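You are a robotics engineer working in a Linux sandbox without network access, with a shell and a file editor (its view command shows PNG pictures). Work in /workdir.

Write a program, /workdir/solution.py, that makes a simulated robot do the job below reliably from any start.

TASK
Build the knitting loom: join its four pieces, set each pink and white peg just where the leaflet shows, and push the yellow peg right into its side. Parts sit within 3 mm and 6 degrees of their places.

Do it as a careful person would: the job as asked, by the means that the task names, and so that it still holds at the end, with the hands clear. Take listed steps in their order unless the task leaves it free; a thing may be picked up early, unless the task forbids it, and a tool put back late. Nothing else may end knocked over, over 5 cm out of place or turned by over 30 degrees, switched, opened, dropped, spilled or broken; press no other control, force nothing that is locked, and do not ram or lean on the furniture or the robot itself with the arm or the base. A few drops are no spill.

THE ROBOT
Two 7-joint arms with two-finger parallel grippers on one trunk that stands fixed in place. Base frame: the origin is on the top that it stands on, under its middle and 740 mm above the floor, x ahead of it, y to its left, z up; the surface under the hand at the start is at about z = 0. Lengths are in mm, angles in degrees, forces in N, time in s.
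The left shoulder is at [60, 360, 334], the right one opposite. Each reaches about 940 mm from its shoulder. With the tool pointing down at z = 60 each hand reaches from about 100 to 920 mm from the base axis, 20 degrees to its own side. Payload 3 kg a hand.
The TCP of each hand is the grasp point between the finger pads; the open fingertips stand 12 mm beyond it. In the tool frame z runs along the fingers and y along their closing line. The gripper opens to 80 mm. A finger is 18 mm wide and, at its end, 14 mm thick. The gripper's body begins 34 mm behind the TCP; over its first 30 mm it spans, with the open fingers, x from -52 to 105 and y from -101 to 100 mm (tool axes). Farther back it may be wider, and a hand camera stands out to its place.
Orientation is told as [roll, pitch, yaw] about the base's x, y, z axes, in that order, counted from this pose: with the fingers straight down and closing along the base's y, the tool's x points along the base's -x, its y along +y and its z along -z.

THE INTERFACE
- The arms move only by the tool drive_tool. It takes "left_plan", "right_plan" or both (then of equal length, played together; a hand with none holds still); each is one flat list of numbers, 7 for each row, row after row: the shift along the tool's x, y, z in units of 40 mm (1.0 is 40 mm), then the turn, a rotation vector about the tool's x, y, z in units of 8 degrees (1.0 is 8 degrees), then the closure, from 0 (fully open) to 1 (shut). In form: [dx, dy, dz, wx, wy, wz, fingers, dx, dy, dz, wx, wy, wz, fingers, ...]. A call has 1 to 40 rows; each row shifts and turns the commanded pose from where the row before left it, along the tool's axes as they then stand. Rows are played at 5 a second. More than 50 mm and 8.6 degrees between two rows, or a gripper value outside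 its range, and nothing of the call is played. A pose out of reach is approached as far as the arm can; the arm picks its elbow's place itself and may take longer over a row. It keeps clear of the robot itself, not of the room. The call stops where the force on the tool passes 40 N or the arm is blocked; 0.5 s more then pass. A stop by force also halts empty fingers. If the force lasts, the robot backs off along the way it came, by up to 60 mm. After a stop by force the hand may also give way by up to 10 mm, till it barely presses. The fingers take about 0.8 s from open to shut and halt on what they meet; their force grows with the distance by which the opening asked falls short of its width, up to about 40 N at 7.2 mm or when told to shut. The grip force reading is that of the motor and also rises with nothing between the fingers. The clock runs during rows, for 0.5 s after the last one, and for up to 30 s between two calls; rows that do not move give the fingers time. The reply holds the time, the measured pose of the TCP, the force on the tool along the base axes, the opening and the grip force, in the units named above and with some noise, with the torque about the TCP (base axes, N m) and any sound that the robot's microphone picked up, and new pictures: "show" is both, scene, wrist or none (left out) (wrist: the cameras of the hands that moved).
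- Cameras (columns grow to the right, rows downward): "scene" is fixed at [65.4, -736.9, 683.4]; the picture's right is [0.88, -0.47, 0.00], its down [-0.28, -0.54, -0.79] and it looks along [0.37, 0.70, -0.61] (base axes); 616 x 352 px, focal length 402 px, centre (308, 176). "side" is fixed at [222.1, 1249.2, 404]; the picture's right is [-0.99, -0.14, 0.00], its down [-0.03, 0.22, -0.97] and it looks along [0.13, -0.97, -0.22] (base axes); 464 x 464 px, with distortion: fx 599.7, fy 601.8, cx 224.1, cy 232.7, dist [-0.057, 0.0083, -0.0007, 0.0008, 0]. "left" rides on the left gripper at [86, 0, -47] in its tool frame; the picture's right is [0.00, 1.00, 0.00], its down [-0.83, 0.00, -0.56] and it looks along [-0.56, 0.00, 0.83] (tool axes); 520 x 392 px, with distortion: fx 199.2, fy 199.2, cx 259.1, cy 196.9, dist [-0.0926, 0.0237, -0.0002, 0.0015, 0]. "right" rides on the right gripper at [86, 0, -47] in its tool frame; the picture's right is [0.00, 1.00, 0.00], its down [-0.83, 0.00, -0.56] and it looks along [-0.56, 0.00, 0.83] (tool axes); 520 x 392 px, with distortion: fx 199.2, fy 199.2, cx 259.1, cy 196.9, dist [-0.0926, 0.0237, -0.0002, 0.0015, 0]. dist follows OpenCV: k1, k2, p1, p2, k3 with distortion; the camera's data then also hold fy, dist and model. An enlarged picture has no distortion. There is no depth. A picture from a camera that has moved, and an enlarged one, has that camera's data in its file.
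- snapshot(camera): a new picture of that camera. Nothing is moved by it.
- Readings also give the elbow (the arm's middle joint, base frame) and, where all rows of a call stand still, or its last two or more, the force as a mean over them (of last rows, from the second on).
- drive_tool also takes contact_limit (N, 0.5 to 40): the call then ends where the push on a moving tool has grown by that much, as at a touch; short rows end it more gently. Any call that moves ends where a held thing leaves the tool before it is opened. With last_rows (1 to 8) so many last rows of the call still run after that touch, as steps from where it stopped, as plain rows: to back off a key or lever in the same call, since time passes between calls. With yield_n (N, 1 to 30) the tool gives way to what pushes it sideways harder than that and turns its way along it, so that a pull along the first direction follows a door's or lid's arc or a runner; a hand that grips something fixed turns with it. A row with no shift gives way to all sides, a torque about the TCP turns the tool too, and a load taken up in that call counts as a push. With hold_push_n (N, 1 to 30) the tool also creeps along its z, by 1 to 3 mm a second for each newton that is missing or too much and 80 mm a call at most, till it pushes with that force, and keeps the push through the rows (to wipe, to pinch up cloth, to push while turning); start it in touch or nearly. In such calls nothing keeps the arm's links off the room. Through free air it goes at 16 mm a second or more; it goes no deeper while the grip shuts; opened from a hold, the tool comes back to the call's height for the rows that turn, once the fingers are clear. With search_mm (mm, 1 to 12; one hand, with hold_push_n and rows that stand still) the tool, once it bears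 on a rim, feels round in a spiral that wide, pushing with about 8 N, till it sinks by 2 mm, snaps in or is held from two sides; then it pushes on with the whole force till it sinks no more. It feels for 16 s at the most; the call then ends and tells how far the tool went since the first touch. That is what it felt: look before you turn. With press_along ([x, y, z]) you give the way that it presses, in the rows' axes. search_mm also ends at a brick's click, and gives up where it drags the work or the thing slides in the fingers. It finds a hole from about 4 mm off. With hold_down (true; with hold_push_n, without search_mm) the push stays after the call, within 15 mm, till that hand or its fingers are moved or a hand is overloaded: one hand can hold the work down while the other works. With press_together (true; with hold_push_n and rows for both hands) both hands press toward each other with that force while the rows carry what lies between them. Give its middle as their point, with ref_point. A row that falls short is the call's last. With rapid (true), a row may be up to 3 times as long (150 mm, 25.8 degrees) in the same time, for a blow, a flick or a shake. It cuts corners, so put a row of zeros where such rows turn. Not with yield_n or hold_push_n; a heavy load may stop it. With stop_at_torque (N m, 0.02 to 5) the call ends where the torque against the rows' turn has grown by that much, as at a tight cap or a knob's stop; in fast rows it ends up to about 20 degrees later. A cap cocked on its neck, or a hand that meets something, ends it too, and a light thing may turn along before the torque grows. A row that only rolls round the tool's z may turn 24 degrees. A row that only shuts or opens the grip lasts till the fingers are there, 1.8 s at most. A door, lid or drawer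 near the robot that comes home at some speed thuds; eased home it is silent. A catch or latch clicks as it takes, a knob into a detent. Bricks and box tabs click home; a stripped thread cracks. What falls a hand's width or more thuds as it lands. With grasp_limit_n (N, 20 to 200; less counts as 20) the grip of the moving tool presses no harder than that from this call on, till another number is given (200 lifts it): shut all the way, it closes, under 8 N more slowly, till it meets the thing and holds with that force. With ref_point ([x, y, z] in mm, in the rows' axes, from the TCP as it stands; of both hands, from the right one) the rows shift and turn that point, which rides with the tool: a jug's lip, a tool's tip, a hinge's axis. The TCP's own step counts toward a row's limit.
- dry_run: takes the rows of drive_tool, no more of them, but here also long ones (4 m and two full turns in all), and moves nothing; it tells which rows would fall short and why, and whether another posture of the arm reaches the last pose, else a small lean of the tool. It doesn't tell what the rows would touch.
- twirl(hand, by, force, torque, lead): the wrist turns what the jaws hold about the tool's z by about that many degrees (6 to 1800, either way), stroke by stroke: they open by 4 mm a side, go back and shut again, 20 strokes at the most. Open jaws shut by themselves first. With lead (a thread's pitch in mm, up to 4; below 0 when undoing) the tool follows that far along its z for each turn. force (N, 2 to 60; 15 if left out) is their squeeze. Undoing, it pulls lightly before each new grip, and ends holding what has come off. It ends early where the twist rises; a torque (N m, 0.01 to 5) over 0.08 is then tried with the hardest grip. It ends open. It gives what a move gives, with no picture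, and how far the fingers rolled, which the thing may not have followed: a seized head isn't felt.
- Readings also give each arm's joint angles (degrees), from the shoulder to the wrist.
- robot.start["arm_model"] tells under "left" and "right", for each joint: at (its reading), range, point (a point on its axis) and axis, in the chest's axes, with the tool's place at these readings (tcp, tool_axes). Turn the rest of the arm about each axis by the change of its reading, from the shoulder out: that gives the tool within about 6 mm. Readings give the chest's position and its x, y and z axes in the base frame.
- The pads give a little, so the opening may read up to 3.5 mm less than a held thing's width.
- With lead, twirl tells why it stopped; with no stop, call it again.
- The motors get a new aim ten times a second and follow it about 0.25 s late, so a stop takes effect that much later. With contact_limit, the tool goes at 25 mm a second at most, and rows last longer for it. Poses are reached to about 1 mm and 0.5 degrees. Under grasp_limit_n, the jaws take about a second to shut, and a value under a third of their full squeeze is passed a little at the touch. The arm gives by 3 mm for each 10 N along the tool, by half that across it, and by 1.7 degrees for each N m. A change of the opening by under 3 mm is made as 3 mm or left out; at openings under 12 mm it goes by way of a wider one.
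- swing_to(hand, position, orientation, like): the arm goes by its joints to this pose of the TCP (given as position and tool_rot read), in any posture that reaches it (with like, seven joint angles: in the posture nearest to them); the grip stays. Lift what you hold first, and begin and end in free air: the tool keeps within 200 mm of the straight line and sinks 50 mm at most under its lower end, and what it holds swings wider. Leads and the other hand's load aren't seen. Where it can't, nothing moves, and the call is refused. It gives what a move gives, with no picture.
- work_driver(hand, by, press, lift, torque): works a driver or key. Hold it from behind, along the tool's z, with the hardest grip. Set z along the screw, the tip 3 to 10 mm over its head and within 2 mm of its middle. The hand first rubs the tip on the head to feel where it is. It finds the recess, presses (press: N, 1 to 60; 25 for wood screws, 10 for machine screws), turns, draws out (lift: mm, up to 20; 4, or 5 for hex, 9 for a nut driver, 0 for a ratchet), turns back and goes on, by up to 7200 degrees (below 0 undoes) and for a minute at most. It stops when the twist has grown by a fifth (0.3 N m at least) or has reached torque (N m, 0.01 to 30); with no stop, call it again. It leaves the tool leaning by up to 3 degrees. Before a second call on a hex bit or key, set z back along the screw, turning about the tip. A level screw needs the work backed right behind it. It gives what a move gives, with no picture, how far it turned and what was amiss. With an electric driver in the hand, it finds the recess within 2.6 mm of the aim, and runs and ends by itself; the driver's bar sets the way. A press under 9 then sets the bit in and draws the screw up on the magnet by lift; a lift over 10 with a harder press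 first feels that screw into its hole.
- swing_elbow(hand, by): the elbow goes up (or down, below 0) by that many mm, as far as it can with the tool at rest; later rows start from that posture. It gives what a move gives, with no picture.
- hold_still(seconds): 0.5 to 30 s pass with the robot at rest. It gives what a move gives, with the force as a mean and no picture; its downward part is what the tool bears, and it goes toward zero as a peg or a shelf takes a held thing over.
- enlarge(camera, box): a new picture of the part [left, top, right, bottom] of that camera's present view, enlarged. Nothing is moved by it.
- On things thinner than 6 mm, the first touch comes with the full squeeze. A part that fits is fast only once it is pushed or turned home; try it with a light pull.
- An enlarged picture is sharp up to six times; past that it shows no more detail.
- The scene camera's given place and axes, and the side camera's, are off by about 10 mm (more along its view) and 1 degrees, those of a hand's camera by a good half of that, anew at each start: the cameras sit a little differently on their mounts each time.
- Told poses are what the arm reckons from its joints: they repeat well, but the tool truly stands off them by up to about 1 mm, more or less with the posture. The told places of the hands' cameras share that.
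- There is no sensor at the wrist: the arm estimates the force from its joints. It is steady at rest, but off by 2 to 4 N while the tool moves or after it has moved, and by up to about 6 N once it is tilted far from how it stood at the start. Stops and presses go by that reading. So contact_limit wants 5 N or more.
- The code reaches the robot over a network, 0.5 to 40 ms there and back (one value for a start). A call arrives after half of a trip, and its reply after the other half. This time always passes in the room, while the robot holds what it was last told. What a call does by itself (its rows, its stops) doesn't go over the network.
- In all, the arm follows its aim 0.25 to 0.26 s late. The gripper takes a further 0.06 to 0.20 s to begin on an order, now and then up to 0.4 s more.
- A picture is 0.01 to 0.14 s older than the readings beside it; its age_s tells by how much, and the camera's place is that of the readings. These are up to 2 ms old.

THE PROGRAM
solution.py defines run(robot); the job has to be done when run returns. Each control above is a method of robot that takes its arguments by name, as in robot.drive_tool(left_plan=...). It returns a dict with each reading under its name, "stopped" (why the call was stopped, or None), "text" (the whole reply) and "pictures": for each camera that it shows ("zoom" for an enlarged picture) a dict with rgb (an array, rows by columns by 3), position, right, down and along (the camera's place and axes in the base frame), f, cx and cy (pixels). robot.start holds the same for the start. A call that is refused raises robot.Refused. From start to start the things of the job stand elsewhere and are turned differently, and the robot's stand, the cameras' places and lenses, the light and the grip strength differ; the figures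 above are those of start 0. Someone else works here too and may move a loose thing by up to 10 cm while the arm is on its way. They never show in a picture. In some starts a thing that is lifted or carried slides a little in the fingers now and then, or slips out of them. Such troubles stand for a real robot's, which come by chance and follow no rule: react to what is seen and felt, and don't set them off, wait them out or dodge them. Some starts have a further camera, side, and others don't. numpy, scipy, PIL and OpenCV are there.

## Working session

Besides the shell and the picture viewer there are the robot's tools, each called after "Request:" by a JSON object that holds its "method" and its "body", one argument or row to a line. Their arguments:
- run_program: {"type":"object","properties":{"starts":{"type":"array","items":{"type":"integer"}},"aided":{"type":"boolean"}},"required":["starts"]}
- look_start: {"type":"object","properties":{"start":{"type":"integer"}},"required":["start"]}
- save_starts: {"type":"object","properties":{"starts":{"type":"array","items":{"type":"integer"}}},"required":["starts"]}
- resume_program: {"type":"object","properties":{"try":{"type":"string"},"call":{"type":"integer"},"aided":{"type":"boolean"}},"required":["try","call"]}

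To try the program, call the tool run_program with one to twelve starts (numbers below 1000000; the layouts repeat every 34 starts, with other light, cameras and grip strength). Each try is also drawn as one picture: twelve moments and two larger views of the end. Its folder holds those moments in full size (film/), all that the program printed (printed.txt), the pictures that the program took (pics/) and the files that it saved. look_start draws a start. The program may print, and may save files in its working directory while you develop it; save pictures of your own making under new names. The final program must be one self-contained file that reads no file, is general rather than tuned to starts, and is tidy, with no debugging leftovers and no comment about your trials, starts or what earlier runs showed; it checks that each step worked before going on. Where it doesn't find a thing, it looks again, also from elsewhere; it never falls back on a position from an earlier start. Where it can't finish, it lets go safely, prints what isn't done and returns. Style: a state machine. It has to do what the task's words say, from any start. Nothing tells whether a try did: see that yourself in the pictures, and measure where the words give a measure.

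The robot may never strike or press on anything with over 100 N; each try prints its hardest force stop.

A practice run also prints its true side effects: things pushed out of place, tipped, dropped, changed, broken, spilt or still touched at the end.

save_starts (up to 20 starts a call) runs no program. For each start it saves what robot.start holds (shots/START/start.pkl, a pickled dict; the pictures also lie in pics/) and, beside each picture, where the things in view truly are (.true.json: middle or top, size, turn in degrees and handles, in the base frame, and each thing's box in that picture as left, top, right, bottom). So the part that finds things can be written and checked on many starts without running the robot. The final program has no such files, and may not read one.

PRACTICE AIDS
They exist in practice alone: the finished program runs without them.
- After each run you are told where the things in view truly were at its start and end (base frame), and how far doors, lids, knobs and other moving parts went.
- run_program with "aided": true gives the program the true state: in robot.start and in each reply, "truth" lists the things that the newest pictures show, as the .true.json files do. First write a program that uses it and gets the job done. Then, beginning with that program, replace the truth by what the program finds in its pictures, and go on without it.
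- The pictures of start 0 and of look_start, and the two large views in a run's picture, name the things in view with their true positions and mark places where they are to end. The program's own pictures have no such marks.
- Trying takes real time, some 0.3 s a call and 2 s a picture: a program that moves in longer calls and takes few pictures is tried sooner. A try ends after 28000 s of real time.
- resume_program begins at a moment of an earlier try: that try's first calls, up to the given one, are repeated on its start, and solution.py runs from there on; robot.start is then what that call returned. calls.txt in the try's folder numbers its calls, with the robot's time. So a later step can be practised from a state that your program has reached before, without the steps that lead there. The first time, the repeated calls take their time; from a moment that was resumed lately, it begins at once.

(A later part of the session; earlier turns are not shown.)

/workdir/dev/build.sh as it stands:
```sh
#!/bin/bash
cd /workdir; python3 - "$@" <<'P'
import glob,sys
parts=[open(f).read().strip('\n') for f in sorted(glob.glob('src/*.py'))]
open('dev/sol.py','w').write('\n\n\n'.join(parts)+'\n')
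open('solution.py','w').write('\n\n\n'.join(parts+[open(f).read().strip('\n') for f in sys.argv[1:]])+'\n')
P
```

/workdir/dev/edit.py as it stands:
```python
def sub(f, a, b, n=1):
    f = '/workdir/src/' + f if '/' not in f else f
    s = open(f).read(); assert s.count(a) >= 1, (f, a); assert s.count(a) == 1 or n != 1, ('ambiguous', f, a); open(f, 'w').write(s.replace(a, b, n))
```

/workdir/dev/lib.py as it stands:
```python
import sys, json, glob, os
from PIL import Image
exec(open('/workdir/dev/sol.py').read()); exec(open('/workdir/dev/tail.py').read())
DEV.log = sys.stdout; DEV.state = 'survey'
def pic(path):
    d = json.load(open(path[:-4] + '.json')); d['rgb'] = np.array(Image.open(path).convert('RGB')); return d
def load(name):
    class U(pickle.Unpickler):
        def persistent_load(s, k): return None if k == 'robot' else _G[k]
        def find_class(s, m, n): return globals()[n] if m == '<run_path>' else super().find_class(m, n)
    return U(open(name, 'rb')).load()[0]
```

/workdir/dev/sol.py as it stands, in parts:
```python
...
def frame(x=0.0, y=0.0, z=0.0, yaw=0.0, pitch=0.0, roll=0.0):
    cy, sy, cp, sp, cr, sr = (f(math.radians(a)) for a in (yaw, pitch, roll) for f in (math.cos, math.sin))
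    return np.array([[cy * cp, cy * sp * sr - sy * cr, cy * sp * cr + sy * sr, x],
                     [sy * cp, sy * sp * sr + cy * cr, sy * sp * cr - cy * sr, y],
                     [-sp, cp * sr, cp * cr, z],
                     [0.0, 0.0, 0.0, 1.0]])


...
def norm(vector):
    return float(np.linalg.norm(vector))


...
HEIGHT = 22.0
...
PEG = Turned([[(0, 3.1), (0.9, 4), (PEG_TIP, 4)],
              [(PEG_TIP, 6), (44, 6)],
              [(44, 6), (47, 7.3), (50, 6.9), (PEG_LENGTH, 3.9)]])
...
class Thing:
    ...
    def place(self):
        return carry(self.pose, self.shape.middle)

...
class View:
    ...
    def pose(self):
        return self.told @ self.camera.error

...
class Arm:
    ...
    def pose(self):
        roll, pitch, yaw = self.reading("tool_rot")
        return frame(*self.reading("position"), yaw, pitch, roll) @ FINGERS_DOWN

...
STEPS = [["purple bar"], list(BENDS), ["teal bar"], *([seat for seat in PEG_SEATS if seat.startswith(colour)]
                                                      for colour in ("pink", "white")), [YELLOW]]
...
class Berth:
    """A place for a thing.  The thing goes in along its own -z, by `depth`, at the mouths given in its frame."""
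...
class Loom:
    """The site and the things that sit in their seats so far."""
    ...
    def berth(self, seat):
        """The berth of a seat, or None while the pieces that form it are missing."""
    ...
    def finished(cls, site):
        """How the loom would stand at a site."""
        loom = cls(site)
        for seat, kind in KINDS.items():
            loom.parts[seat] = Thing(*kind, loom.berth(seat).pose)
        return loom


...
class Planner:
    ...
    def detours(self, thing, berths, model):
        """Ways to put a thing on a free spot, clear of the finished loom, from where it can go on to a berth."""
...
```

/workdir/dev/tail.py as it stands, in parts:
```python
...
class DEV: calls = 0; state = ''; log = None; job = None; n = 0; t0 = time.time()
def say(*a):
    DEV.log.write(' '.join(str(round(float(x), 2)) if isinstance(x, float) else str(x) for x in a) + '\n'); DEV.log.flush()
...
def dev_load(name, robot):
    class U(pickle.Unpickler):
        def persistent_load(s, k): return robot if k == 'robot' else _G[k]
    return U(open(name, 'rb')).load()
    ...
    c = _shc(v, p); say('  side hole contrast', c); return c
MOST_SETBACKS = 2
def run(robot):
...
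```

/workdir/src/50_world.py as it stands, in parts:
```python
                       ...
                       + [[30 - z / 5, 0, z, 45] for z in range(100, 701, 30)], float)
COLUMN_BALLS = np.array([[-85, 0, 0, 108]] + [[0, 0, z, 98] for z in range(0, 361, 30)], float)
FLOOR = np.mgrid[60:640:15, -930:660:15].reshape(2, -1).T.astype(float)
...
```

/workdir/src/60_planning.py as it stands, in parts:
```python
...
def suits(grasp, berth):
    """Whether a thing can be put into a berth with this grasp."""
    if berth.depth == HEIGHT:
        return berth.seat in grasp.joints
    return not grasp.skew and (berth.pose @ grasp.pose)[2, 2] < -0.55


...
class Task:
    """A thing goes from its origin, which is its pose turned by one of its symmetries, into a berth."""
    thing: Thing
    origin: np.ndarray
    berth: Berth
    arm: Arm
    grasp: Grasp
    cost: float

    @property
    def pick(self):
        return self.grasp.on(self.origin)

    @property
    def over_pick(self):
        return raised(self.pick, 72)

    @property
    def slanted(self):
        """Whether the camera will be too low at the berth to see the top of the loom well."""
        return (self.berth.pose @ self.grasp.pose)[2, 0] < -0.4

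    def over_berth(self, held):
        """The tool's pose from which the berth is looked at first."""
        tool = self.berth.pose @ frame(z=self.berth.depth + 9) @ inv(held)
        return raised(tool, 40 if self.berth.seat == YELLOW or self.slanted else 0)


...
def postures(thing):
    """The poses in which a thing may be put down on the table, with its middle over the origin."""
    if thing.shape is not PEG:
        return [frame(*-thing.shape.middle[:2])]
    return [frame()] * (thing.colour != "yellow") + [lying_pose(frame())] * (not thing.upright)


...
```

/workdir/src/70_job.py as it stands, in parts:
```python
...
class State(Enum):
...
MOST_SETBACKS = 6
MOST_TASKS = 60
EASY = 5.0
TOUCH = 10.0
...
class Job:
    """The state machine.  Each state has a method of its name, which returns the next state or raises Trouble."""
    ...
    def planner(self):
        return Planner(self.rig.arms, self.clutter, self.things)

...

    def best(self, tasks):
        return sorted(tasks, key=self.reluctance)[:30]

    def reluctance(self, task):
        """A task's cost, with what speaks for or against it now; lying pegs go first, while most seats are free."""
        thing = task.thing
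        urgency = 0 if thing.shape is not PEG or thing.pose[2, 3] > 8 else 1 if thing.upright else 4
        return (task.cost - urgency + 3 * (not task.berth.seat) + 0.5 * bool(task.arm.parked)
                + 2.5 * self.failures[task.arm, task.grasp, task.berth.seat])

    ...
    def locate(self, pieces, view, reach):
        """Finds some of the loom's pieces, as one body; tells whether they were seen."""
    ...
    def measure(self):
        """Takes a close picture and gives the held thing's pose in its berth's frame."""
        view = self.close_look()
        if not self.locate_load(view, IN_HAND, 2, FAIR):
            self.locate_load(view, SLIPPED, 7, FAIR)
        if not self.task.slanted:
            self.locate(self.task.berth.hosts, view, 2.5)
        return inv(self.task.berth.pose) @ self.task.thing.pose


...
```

```bash
cd /workdir && cut -c1-250 runs/034_start4/log.txt
```

```text
    dry left hand would fall short: row 14, 15, 17 (row 14: the arm would meet the other arm; short by 24.0 mm and 0.0 degrees; another posture of the arm reaches the last pose)
^ 0 pink peg
^ 3 purple bar
    dry left hand would fall short: row 16, 17, 18, 19 (row 16: the arm would meet the other arm; short by 25.0 mm and 3.0 degrees; another posture of the arm reaches the last pose)
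    dry left hand would fall short: row 13, 14 (row 13: the arm would meet the other arm; short by 79.0 mm and 0.0 degrees; another posture of the arm reaches the last pose)
^ 7 pink peg
    dry left hand would fall short: row 15, 16, 17, 18 (row 15: the arm would meet the other arm; short by 78.0 mm and 0.0 degrees; another posture of the arm reaches the last pose)
    dry left hand would fall short: row 14, 15, 17 (row 14: the arm would meet the other arm; short by 35.0 mm and 0.0 degrees; another posture of the arm reaches the last pose)
^ 10 purple bar
    dry left hand would fall short: row 15, 16, 17, 18 (row 15: the arm would meet the other arm; short by 21.0 mm and 3.0 degrees; another posture of the arm reaches the last pose)
^ 28 pink peg
    dry left hand would fall short: row 13, 14, 15, 16, 17, 18 (row 13: the arm would meet the other arm; short by 76.0 mm and 0.0 degrees; another posture of the arm reaches the last pose)
    dry left hand would fall short: row 16, 19 (row 16: the arm would meet the other arm; short by 29.0 mm and 0.0 degrees; another posture of the arm reaches the last pose)
^ 30 teal bend
    dry left hand would fall short: row 15 (row 15: the arm would meet the other arm; short by 85.0 mm and 0.0 degrees; another posture of the arm reaches the last pose)
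^ 31 pink peg
    dry left hand would fall short: row 14, 15, 16, 17 (row 14: the arm would meet the other arm; short by 11.0 mm and 1.0 degrees; another posture of the arm reaches the last pose)
^ 31 pink peg
    dry left hand would fall short: row 15, 16, 17, 18 (row 15: the arm would meet the other arm; short by 32.0 mm and 4.0 degrees; another posture of the arm reaches the last pose)
^ 32 pink peg
    dry left hand would fall short: row 15 (row 15: the arm would meet the other arm; short by 54.0 mm and 0.0 degrees; another posture of the arm reaches the last pose)
    dry left hand would fall short: row 15 (row 15: the arm would meet the other arm; short by 32.0 mm and 0.0 degrees; another posture of the arm reaches the last pose)
^ 33 pink peg
    dry right hand would fall short: row 4, 5, 6, 7 (row 4: the arm would meet the robot's body; short by 8.0 mm and 1.0 degrees; another posture of the arm reaches the last pose)
^ 7 pink peg
```

```bash
cd /workdir && python3 - <<'E'
import sys; sys.path.insert(0,'dev')
from edit import sub
sub('50_world.py', "COLUMN_BALLS = np.array([[-85, 0, 0, 108]] + ", "COLUMN_BALLS = np.array([[-85, 0, 0, 108], [60, 0, 334, 98]] + ")
sub('70_job.py', '''    def best(self, tasks):
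        return sorted(tasks, key=self.reluctance)[:30]
''', '''    def best(self, tasks):
        """The most promising tasks; few of them take a thing with the same arm and grasp."""
        kept, alike = [], Counter()
        for task in sorted(tasks, key=self.reluctance):
            alike[task.thing, task.arm, task.grasp] += 1
            kept += [task] * (alike[task.thing, task.arm, task.grasp] <= 3)
        return kept[:36]
''')
E
cat > dev/y8.py <<'E'
def run(robot):
    DEV.log = open('log.txt', 'w'); DEV.state='x'
    job, DEV.calls, state = dev_load('/workdir/runs/030_start25/st0053_choose.pkl', robot); job.rig.readings.update(robot.start)
    job.side_hole_sought = True; job.loom.site = frame(390, 240, 0, -30)
    model = Loom.finished(job.loom.site)
    pegs = [t for t in job.things if t.shape is PEG and not t.upright and t.colour != 'yellow']
    n = Counter()
    def options(self, seats):
        peg = min(pegs, key=lambda p: n[id(p)] // 3); n[id(peg)] += 1
        if sum(n.values()) > 6: return []
        peg = min([t for t in self.things if t.shape is PEG and t.colour == peg.colour], key=lambda t: norm(t.place - peg.place))
        t0 = time.time()
        tasks = self.best(self.planner.detours(peg, [model.berth('white peg 1')], model))
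        tasks = [t for t in tasks if t.berth.pose[2, 2] > 0.9] or tasks
        say('  options', len(tasks), time.time() - t0)
        return tasks
    Job.options = options
    Job.survey0 = Job.survey
    def once(self): Job.survey = Job.survey0; return State.CHOOSE
    Job.survey = once
    global MOST_SETBACKS; MOST_SETBACKS = 1
    job.run()
E
bash dev/build.sh dev/tail.py dev/y8.py
```

```text
(no output)
```

Request:
{"method": "resume_program", "body": {
  "try": "030_start25",
  "call": 53
}}

```text
start 25: the program crashed; ended at 32 s after 0 calls; force stops 0; side effects: none; picture: runs/035_start25/film.png
truly, at the start (base frame, mm): knitting loom bar middle [304.0, -353.0, 11.0], turned -127.0 degrees; knitting loom bar middle [415.0, -310.0, 11.0], turned -65.0 degrees; knitting loom bend middle [334.0, -120.0, 11.0], turned -106.0 degrees; knitting loom bend middle [426.0, -745.0, 11.0], turned -72.0 degrees; loom peg middle [241.0, 89.0, 26.0], turned 153.0 degrees; loom peg middle [313.0, 12.0, 36.0], turned -90.0 degrees; loom peg middle [313.0, -32.0, 36.0], turned -90.0 degrees; loom peg middle [357.0, 12.0, 36.0], turned -90.0 degrees; loom peg middle [357.0, -32.0, 36.0], turned -90.0 degrees; loom peg middle [401.0, 12.0, 36.0], turned -90.0 degrees; loom peg middle [152.0, -593.0, 6.0], turned -76.0 degrees; loom peg middle [152.0, -719.0, 26.0], turned -125.0 degrees; loom peg middle [246.0, -586.0, 36.0], turned -79.0 degrees; loom peg middle [243.0, -682.0, 6.0], turned 5.0 degrees; loom peg middle [289.0, -578.0, 36.0], turned -79.0 degrees; loom peg middle [297.0, -621.0, 36.0], turned -79.0 degrees
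truly, at the end (base frame, mm): knitting loom bar middle [304.0, -353.0, 11.0], turned -127.0 degrees; knitting loom bar middle [415.0, -310.0, 11.0], turned -65.0 degrees; knitting loom bend middle [334.0, -120.0, 11.0], turned -106.0 degrees; knitting loom bend middle [426.0, -745.0, 11.0], turned -72.0 degrees; loom peg middle [313.0, 12.0, 36.0], turned -90.0 degrees; loom peg middle [313.0, -32.0, 36.0], turned -90.0 degrees; loom peg middle [357.0, 12.0, 36.0], turned -90.0 degrees; loom peg middle [357.0, -32.0, 36.0], turned -90.0 degrees; loom peg middle [401.0, 12.0, 36.0], turned -90.0 degrees; loom peg middle [152.0, -593.0, 6.0], turned -76.0 degrees; loom peg middle [152.0, -719.0, 26.0], turned -125.0 degrees; loom peg middle [246.0, -586.0, 36.0], turned -79.0 degrees; loom peg middle [243.0, -682.0, 6.0], turned 5.0 degrees; loom peg middle [289.0, -578.0, 36.0], turned -79.0 degrees; loom peg middle [297.0, -621.0, 36.0], turned -79.0 degrees; loom peg middle [420.0, -550.0, 26.0], turned -42.0 degrees
Traceback (most recent call last):
  File "solution.py", line 2322, in run
    job.run()
    ~~~~~~~^^
  File "solution.py", line 1723, in run
    state = getattr(self, state.name.lower())()
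  File "solution.py", line 2258, in g
    try: r = f(self)
             ~^^^^^^
  File "solution.py", line 1828, in choose
    self.task = next(filter(self.can_do, self.options(seats)), None)
                                         ~~~~~~~~~~~~^^^^^^^
  File "solution.py", line 2313, in options
    tasks = self.best(self.planner.detours(peg, [model.berth('white peg 1')], model))
  File "solution.py", line 1856, in best
    for task in sorted(tasks, key=self.reluctance):
                ~~~~~~^^^^^^^^^^^^^^^^^^^^^^^^^^^^
  File "solution.py", line 1558, in detours
    second = self.onward(replace(thing, pose=posture), berths) if first else {}
             ~~~~~~~~~~~^^^^^^^^^^^^^^^^^^^^^^^^^^^^^^^^^^^^^^
  File "solution.py", line 1548, in onward
    ways += [8.0] * (len(postures(thing)) > 1 and suits(grasp, Berth("", [], frame())))
            ~~~~~~^~~~~~~~~~~~~~~~~~~~~~~~~~~~~~~~~~~~~~~~~~~~~~~~~~~~~~~~~~~~~~~~~~~~~
TypeError: can't multiply sequence by non-int of type 'numpy.bool'
```

```bash
cd /workdir && python3 - <<'E'
import sys; sys.path.insert(0,'dev')
from edit import sub
sub('60_planning.py', '''            ways += [8.0] * (len(postures(thing)) > 1 and suits(grasp, Berth("", [], frame())))
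''', '''            if len(postures(thing)) > 1 and suits(grasp, Berth("", [], frame())):
                ways.append(8.0)
''')
E
bash dev/build.sh dev/tail.py dev/y8.py; cat > dev/z5.py <<'E'
exec(open('/workdir/dev/lib.py').read())
def show(job, seats, n=6):
    t0=time.time()
    for task in itertools.islice(job.options(seats), n):
        st=task.arm.stance
        print('  ', task.thing.name, task.thing.place.round(), task.berth.seat or ('stand' if task.thing.shape is PEG and task.berth.pose[2,2]>.9 else 'spot'), task.berth.pose[:2,3].round(), task.arm.name, round(task.cost,1), st(task.pick).round(), st(task.berth.pose@task.grasp.pose).round(), task.grasp.skew)
    print('time', round(time.time()-t0,1))
if __name__=='__main__':
    show(load('/workdir/runs/030_start25/st0671_choose.pkl'), ['white peg 6'])
    job=load('/workdir/runs/030_start25/st0343_choose.pkl'); show(job, STEPS[4],3)
    show(load('/workdir/runs/030_start9/st0057_choose.pkl'), ['purple bar'])
E
python3 dev/z5.py
```

```text
   white peg [ 154. -594.    7.] white peg 6 [313. 304.] right 8.6 [-70. 251.  16. -99.  48.   0.] [ 69. 701.  45.   6. -40.   1.] 0.0
   white peg [ 154. -594.    7.] stand [ 240. -750.] right 3.6 [-70. 251.  16. -99.  48.   0.] [-66. 422.  37.  36. -40.   0.] 0.0
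   white peg [ 154. -594.    7.] stand [  60. -765.] right 3.6 [-70. 251.  16. -99.  48.   0.] [-91. 397.  37.  31. -40.   0.] 0.0
   white peg [ 154. -594.    7.] stand [ 135. -735.] right 3.6 [-70. 251.  16. -99.  48.   0.] [-80. 376.  37.  50. -40.   0.] 0.0
   white peg [ 154. -594.    7.] spot [ 109. -735.] right 12.1 [ -68.  252.   16. -101.   48.    0.] [-79. 383.  16.  79.  48.   0.] 0.0
   white peg [ 154. -594.    7.] spot [ 227. -773.] right 12.1 [ -68.  252.   16. -101.   48.    0.] [-65. 430.  16. 125.  48.   0.] 0.0
time 0.5
   white peg [ 153. -720.   26.] white peg 3 [490. 204.] right 0.3 [-76. 371.  34.  28.  -1.   0.] [ 53. 710.  41.  37.   0.   0.] 0.0
   white peg [ 153. -720.   26.] white peg 7 [302. 238.] right 0.3 [-76. 371.  34.  28.  -1.   0.] [ 68. 645.  41.  37.   0.   0.] 0.0
   white peg [ 420. -551.   26.] white peg 3 [490. 204.] right 0.3 [-28. 408.  34.  26.   0.   0.] [ 53. 710.  41.  37.   0.   0.] 0.0
time 1.7
   purple bar [ 213. -253.   11.] purple bar [335. 130.] left 6.5 [-74. 672.  17.  26.  30.   0.] [-47. 358.  17. -88.  30.   0.] 0.0
   purple bar [ 213. -253.   11.] purple bar [335. 130.] left 8.7 [ -74.  672.   17. -154.  -28.    0.] [-47. 358.  17.  92. -28.   0.] 0.0
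   purple bar [ 213. -253.   11.] spot [465.  60.] left 6.4 [-76. 632.  16.  56.  15.   0.] [-37. 504.  16. -53.  15.   0.] 28
   purple bar [ 213. -253.   11.] spot [465.  60.] left 6.4 [-76. 632.  16.  56.  15.   0.] [-37. 504.  16. -23.  15.   0.] 28
   purple bar [ 213. -253.   11.] spot [570. -45.] left 6.4 [-76. 632.  16.  56.  15.   0.] [-38. 651.  16. -52.  15.   0.] 28
   purple bar [ 213. -253.   11.] spot [465.  60.] left 7.4 [ -76.  632.   16. -124.  -15.    0.] [-37. 504.  16. -53. -15.   0.] 28
time 0.5
```

Request:
{"method": "resume_program", "body": {
  "try": "030_start25",
  "call": 53
}}

```text
start 25: the program ran to its end; ended at 150 s after 101 calls; force stops 0; side effects: none; picture: runs/036_start25/film.png
truly, at the start (base frame, mm): knitting loom bar middle [304.0, -353.0, 11.0], turned -127.0 degrees; knitting loom bar middle [415.0, -310.0, 11.0], turned -65.0 degrees; knitting loom bend middle [334.0, -120.0, 11.0], turned -106.0 degrees; knitting loom bend middle [426.0, -745.0, 11.0], turned -72.0 degrees; loom peg middle [241.0, 89.0, 26.0], turned 153.0 degrees; loom peg middle [313.0, 12.0, 36.0], turned -90.0 degrees; loom peg middle [313.0, -32.0, 36.0], turned -90.0 degrees; loom peg middle [357.0, 12.0, 36.0], turned -90.0 degrees; loom peg middle [357.0, -32.0, 36.0], turned -90.0 degrees; loom peg middle [401.0, 12.0, 36.0], turned -90.0 degrees; loom peg middle [152.0, -593.0, 6.0], turned -76.0 degrees; loom peg middle [152.0, -719.0, 26.0], turned -125.0 degrees; loom peg middle [246.0, -586.0, 36.0], turned -79.0 degrees; loom peg middle [243.0, -682.0, 6.0], turned 5.0 degrees; loom peg middle [289.0, -578.0, 36.0], turned -79.0 degrees; loom peg middle [297.0, -621.0, 36.0], turned -79.0 degrees
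truly, at the end (base frame, mm): knitting loom bar middle [304.0, -353.0, 11.0], turned -127.0 degrees; knitting loom bar middle [415.0, -310.0, 11.0], turned -65.0 degrees; knitting loom bend middle [334.0, -120.0, 11.0], turned -106.0 degrees; knitting loom bend middle [426.0, -745.0, 11.0], turned -72.0 degrees; loom peg middle [241.0, 89.0, 26.0], turned 153.0 degrees; loom peg middle [114.0, -82.0, 26.0], turned -151.0 degrees; loom peg middle [313.0, 12.0, 36.0], turned -90.0 degrees; loom peg middle [313.0, -32.0, 36.0], turned -90.0 degrees; loom peg middle [357.0, 12.0, 36.0], turned -90.0 degrees; loom peg middle [357.0, -32.0, 36.0], turned -90.0 degrees; loom peg middle [401.0, 12.0, 36.0], turned -90.0 degrees; loom peg middle [61.0, -826.0, 26.0], turned 65.0 degrees; loom peg middle [152.0, -719.0, 26.0], turned -125.0 degrees; loom peg middle [246.0, -586.0, 36.0], turned -79.0 degrees; loom peg middle [268.0, -810.0, 26.0], turned 19.0 degrees; loom peg middle [289.0, -578.0, 36.0], turned -79.0 degrees
call 152 CHOOSE: found no way to set the purple bar
Not done: purple bar, right bend, left bend, teal bar, pink peg 1, white peg 1, pink peg 2, white peg 2, pink peg 3, white peg 3, pink peg 4, white peg 4, pink peg 5, white peg 5, pink peg 6, white peg 6, pink peg 7, white peg 7, yellow peg
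```

```bash
cd /workdir && cut -c1-200 runs/036_start25/log.txt | grep -v '^[A-Z]* call' | head -70
```

```text
  options 4 0.21
  task white peg [ 241. -657.    5.] -> spot [ 270. -784.    5.] right cost 2.52 pick [-61. 376.  15. 156.  15.  -0.] put [-65. 501.  15. 155.  15.  -0.]
      fit 57 T white r 6 q 0.99 n 139 [ 0.7  -0.1   0.09] [0.05 0.   0.89]
      fit 60 T white r 3 q 0.99 n 123 [0.18 0.31 0.39] [0.24 0.01 0.  ]
      fit 63 T white r 9 q 1.0 n 64 [ 0.31 -0.03 -0.16] [-0.07  0.09  0.06]
      fit 67 T white r 6.65 q 1.0 n 122 [ 0.16 -0.14  0.3 ] [-0.02  0.32 -0.48]
      fit 69 T white r 6 q 0.99 n 140 [ 0.91  0.2  -0.68] [-0.42  0.    0.5 ]
  options 3 0.41
  task white peg [ 271. -784.    5.] -> spot [ 270. -810.    0.] right cost 1.26 pick [-65. 506.  16. -24.  48.   0.] put [-65. 487.  37.   5. -40.   0.]
      fit 73 T white r 6 q 1.0 n 155 [-1.2   0.23  0.22] [-0.14 -0.01 -0.  ]
      fit 76 T white r 3 q 0.78 n 156 [0.02 0.14 0.02] [-0.08 -0.01 -0.02]
      fit 79 T white r 9 q 0.96 n 78 [ 0.15  0.01 -0.13] [-0.13  0.05  0.08]
      fit 83 T white r 6.65 q 0.67 n 156 [-0.86  0.08  0.72] [0.48 0.9  0.52]
      fit 85 T white r 6 q 0.99 n 139 [-0.3   0.08 -0.27] [ 0.04 -0.2  -0.  ]
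  options 3 0.31
  task white peg [ 270. -810.   -1.] -> spot [ 270. -810.    0.] right cost 0.04 pick [-65. 496.  33.  35.   0.  -0.] put [-65. 497.  34.  35.  -0.   0.]
      fit 89 T white r 6 q 1.0 n 106 [ 0.26 -0.22  0.23] [-0.05 -0.06 -0.  ]
      fit 92 T white r 3 q 0.87 n 135 [ 0.39 -0.11 -0.43] [ 0.15  0.09 -0.  ]
      fit 96 T white r 9 q 0.81 n 75 [-1.14 -0.04  0.71] [0.01 0.76 0.05]
      fit 100 T white r 7.5 q 0.76 n 134 [ 0.16 -0.11  0.43] [-0.31  0.74  0.17]
      fit 102 T white r 6 q 0.99 n 105 [-1.5   0.78 -0.11] [ 0.23 -0.19 -0.  ]
  options 3 0.48
  task white peg [ 177. -587.    6.] -> spot [  60. -825.    0.] right cost 3.02 pick [-71. 249.  16. -96.  48.   0.] put [-91. 457.  37.  31. -40.   0.]
      fit 106 T white r 6 q 0.99 n 155 [0.75 0.14 0.08] [-0.04  0.16 -0.25]
      fit 109 T white r 3 q 0.99 n 156 [ 0.11  0.1  -0.49] [-0.03  0.16 -0.04]
      fit 113 T white r 9 q 0.95 n 78 [ 1.22 -0.05  0.69] [-0.09 -0.58  0.05]
      fit 117 T white r 6.6 q 0.47 n 156 [-0.42  0.18  0.2 ] [ 1.09  2.22 -0.18]
      fit 119 T white r 6 q 0.97 n 138 [ 0.03 -0.03 -0.78] [-0.21  0.04 -0.  ]
  options 3 0.29
  task white peg [  60. -825.   -1.] -> spot [  60. -825.    0.] right cost 0.0 pick [-90. 465.  33.  30.   0.   0.] put [-90. 465.  34.  30.  -0.   0.]
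      fit 123 T white r 6 q 0.93 n 106 [-0.01  0.03  0.3 ] [-0.25 -0.06  0.  ]
      fit 126 T white r 3 q 0.83 n 133 [-0.33  0.36  0.27] [ 0.02  0.03 -0.  ]
      fit 130 T white r 9 q 0.95 n 75 [ 0.62 -0.1  -0.36] [ 0.63 -0.69  0.19]
      fit 134 T white r 7.5 q 0.92 n 134 [-0.12 -0.05  0.34] [-0.12 -0.47  0.91]
      fit 136 T white r 6 q 0.97 n 104 [ 0.01 -0.17 -0.19] [-0.22 -0.25  0.  ]
  options 3 0.3
  task white peg [  60. -826.   -0.] -> spot [  60. -825.    0.] right cost 0.0 pick [-90. 466.  34.  30.  -0.  -0.] put [-90. 465.  34.  30.  -0.   0.]
      fit 140 T white r 6 q 0.94 n 106 [-0.02  0.19  0.14] [-0.07 -0.09  0.  ]
      fit 143 T white r 3 q 0.93 n 134 [-0.11  0.16 -0.09] [-0.08  0.03 -0.  ]
      fit 146 T white r 9 q 0.89 n 74 [ 0.9  -0.01 -0.51] [-0.1  -0.92  0.38]
      fit 150 T white r 7.5 q 0.86 n 132 [-1.28  0.5   0.79] [ 0.11 -0.16 -0.58]
      fit 152 T white r 6 q 0.99 n 104 [ 0.79 -0.66 -0.41] [-0.29 -0.05  0.  ]
  TROUBLE found no way to set the purple bar
```

```bash
cd /workdir; python3 - <<'E'
import sys; sys.path.insert(0,'dev')
from edit import sub
P='60_planning.py'; J='70_job.py'
sub(P, '''    """Whether a thing can be put into a berth with this grasp."""
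    if berth.depth == HEIGHT:
        return berth.seat in grasp.joints
    return not grasp.skew and (berth.pose @ grasp.pose)[2, 2] < -0.55
''', '''    """Whether a thing can be put into a berth with this grasp, the camera being high enough to see a hole."""
    if berth.depth == HEIGHT:
        return berth.seat in grasp.joints
    tool = berth.pose @ grasp.pose
    return not grasp.skew and tool[2, 2] < -0.55 and (not berth.hosts or tool[2, 0] > -0.35)
''')
sub(P, '''    @property
    def slanted(self):
        """Whether the camera will be too low at the berth to see the top of the loom well."""
        return (self.berth.pose @ self.grasp.pose)[2, 0] < -0.4

''', '')
sub(P, " or self.slanted else 0)", " else 0)")
sub(P, "ways.append(8.0)", "ways.append(4.0)")
sub(J, '''        if not self.task.slanted:
            self.locate(self.task.berth.hosts, view, 2.5)
''', '''        self.locate(self.task.berth.hosts, view, 2.5)
''')
sub(J, '''        """A task's cost, with what speaks for or against it now; lying pegs go first, while most seats are free."""
        thing = task.thing
        urgency = 0 if thing.shape is not PEG or thing.pose[2, 3] > 8 else 1 if thing.upright else 4
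        return (task.cost - urgency + 3 * (not task.berth.seat) + 0.5 * bool(task.arm.parked)
''', '''        """A task's cost, with what speaks against it now; pegs in the racks can wait, as they are in no danger."""
        racked = task.thing.shape is PEG and task.thing.pose[2, 3] > 8
        return (task.cost + racked + 3 * (not task.berth.seat) + 0.5 * bool(task.arm.parked)
''')
sub(J, "EASY = 5.0", "EASY = 6.0")
sub('/workdir/dev/tail.py', "MOST_SETBACKS = 2", "MOST_SETBACKS = 3")
E
bash dev/build.sh dev/tail.py; python3 dev/z5.py
```

```text
   white peg [ 154. -594.    7.] stand [ 240. -750.] right 3.6 [-70. 251.  16. -99.  48.   0.] [-66. 422.  37.  36. -40.   0.] 0.0
   white peg [ 154. -594.    7.] stand [  60. -765.] right 3.6 [-70. 251.  16. -99.  48.   0.] [-91. 397.  37.  31. -40.   0.] 0.0
   white peg [ 154. -594.    7.] stand [ 135. -735.] right 3.6 [-70. 251.  16. -99.  48.   0.] [-80. 376.  37.  50. -40.   0.] 0.0
   white peg [ 154. -594.    7.] spot [ 227. -773.] right 9.4 [ -68.  252.   16. -101.   48.    0.] [-65. 430.  16. 125.  48.   0.] 0.0
   white peg [ 154. -594.    7.] spot [ 330. -761.] right 9.5 [ -68.  252.   16. -101.   48.    0.] [-54. 462.  16. 144.  48.   0.] 0.0
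   white peg [ 154. -594.    7.] spot [ 109. -735.] right 9.6 [ -68.  252.   16. -101.   48.    0.] [-79. 383.  16.  79.  48.   0.] 0.0
time 0.4
   white peg [ 153. -720.   26.] white peg 3 [490. 204.] right 0.3 [-76. 371.  34.  28.  -1.   0.] [ 53. 710.  41.  37.   0.   0.] 0.0
   white peg [ 153. -720.   26.] white peg 7 [302. 238.] right 0.3 [-76. 371.  34.  28.  -1.   0.] [ 68. 645.  41.  37.   0.   0.] 0.0
   white peg [ 420. -551.   26.] white peg 3 [490. 204.] right 0.3 [-28. 408.  34.  26.   0.   0.] [ 53. 710.  41.  37.   0.   0.] 0.0
time 1.4
   purple bar [ 213. -253.   11.] purple bar [335. 130.] left 6.5 [-74. 672.  17.  26.  30.   0.] [-47. 358.  17. -88.  30.   0.] 0.0
   purple bar [ 213. -253.   11.] purple bar [335. 130.] left 8.7 [ -74.  672.   17. -154.  -28.    0.] [-47. 358.  17.  92. -28.   0.] 0.0
   purple bar [ 213. -253.   11.] spot [465.  60.] left 6.4 [-76. 632.  16.  56.  15.   0.] [-37. 504.  16. -53.  15.   0.] 28
   purple bar [ 213. -253.   11.] spot [465.  60.] left 6.4 [-76. 632.  16.  56.  15.   0.] [-37. 504.  16. -23.  15.   0.] 28
   purple bar [ 213. -253.   11.] spot [570. -45.] left 6.4 [-76. 632.  16.  56.  15.   0.] [-38. 651.  16. -52.  15.   0.] 28
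   purple bar [ 213. -253.   11.] spot [465.  60.] left 7.4 [ -76.  632.   16. -124.  -15.    0.] [-37. 504.  16. -53. -15.   0.] 28
time 0.5
```

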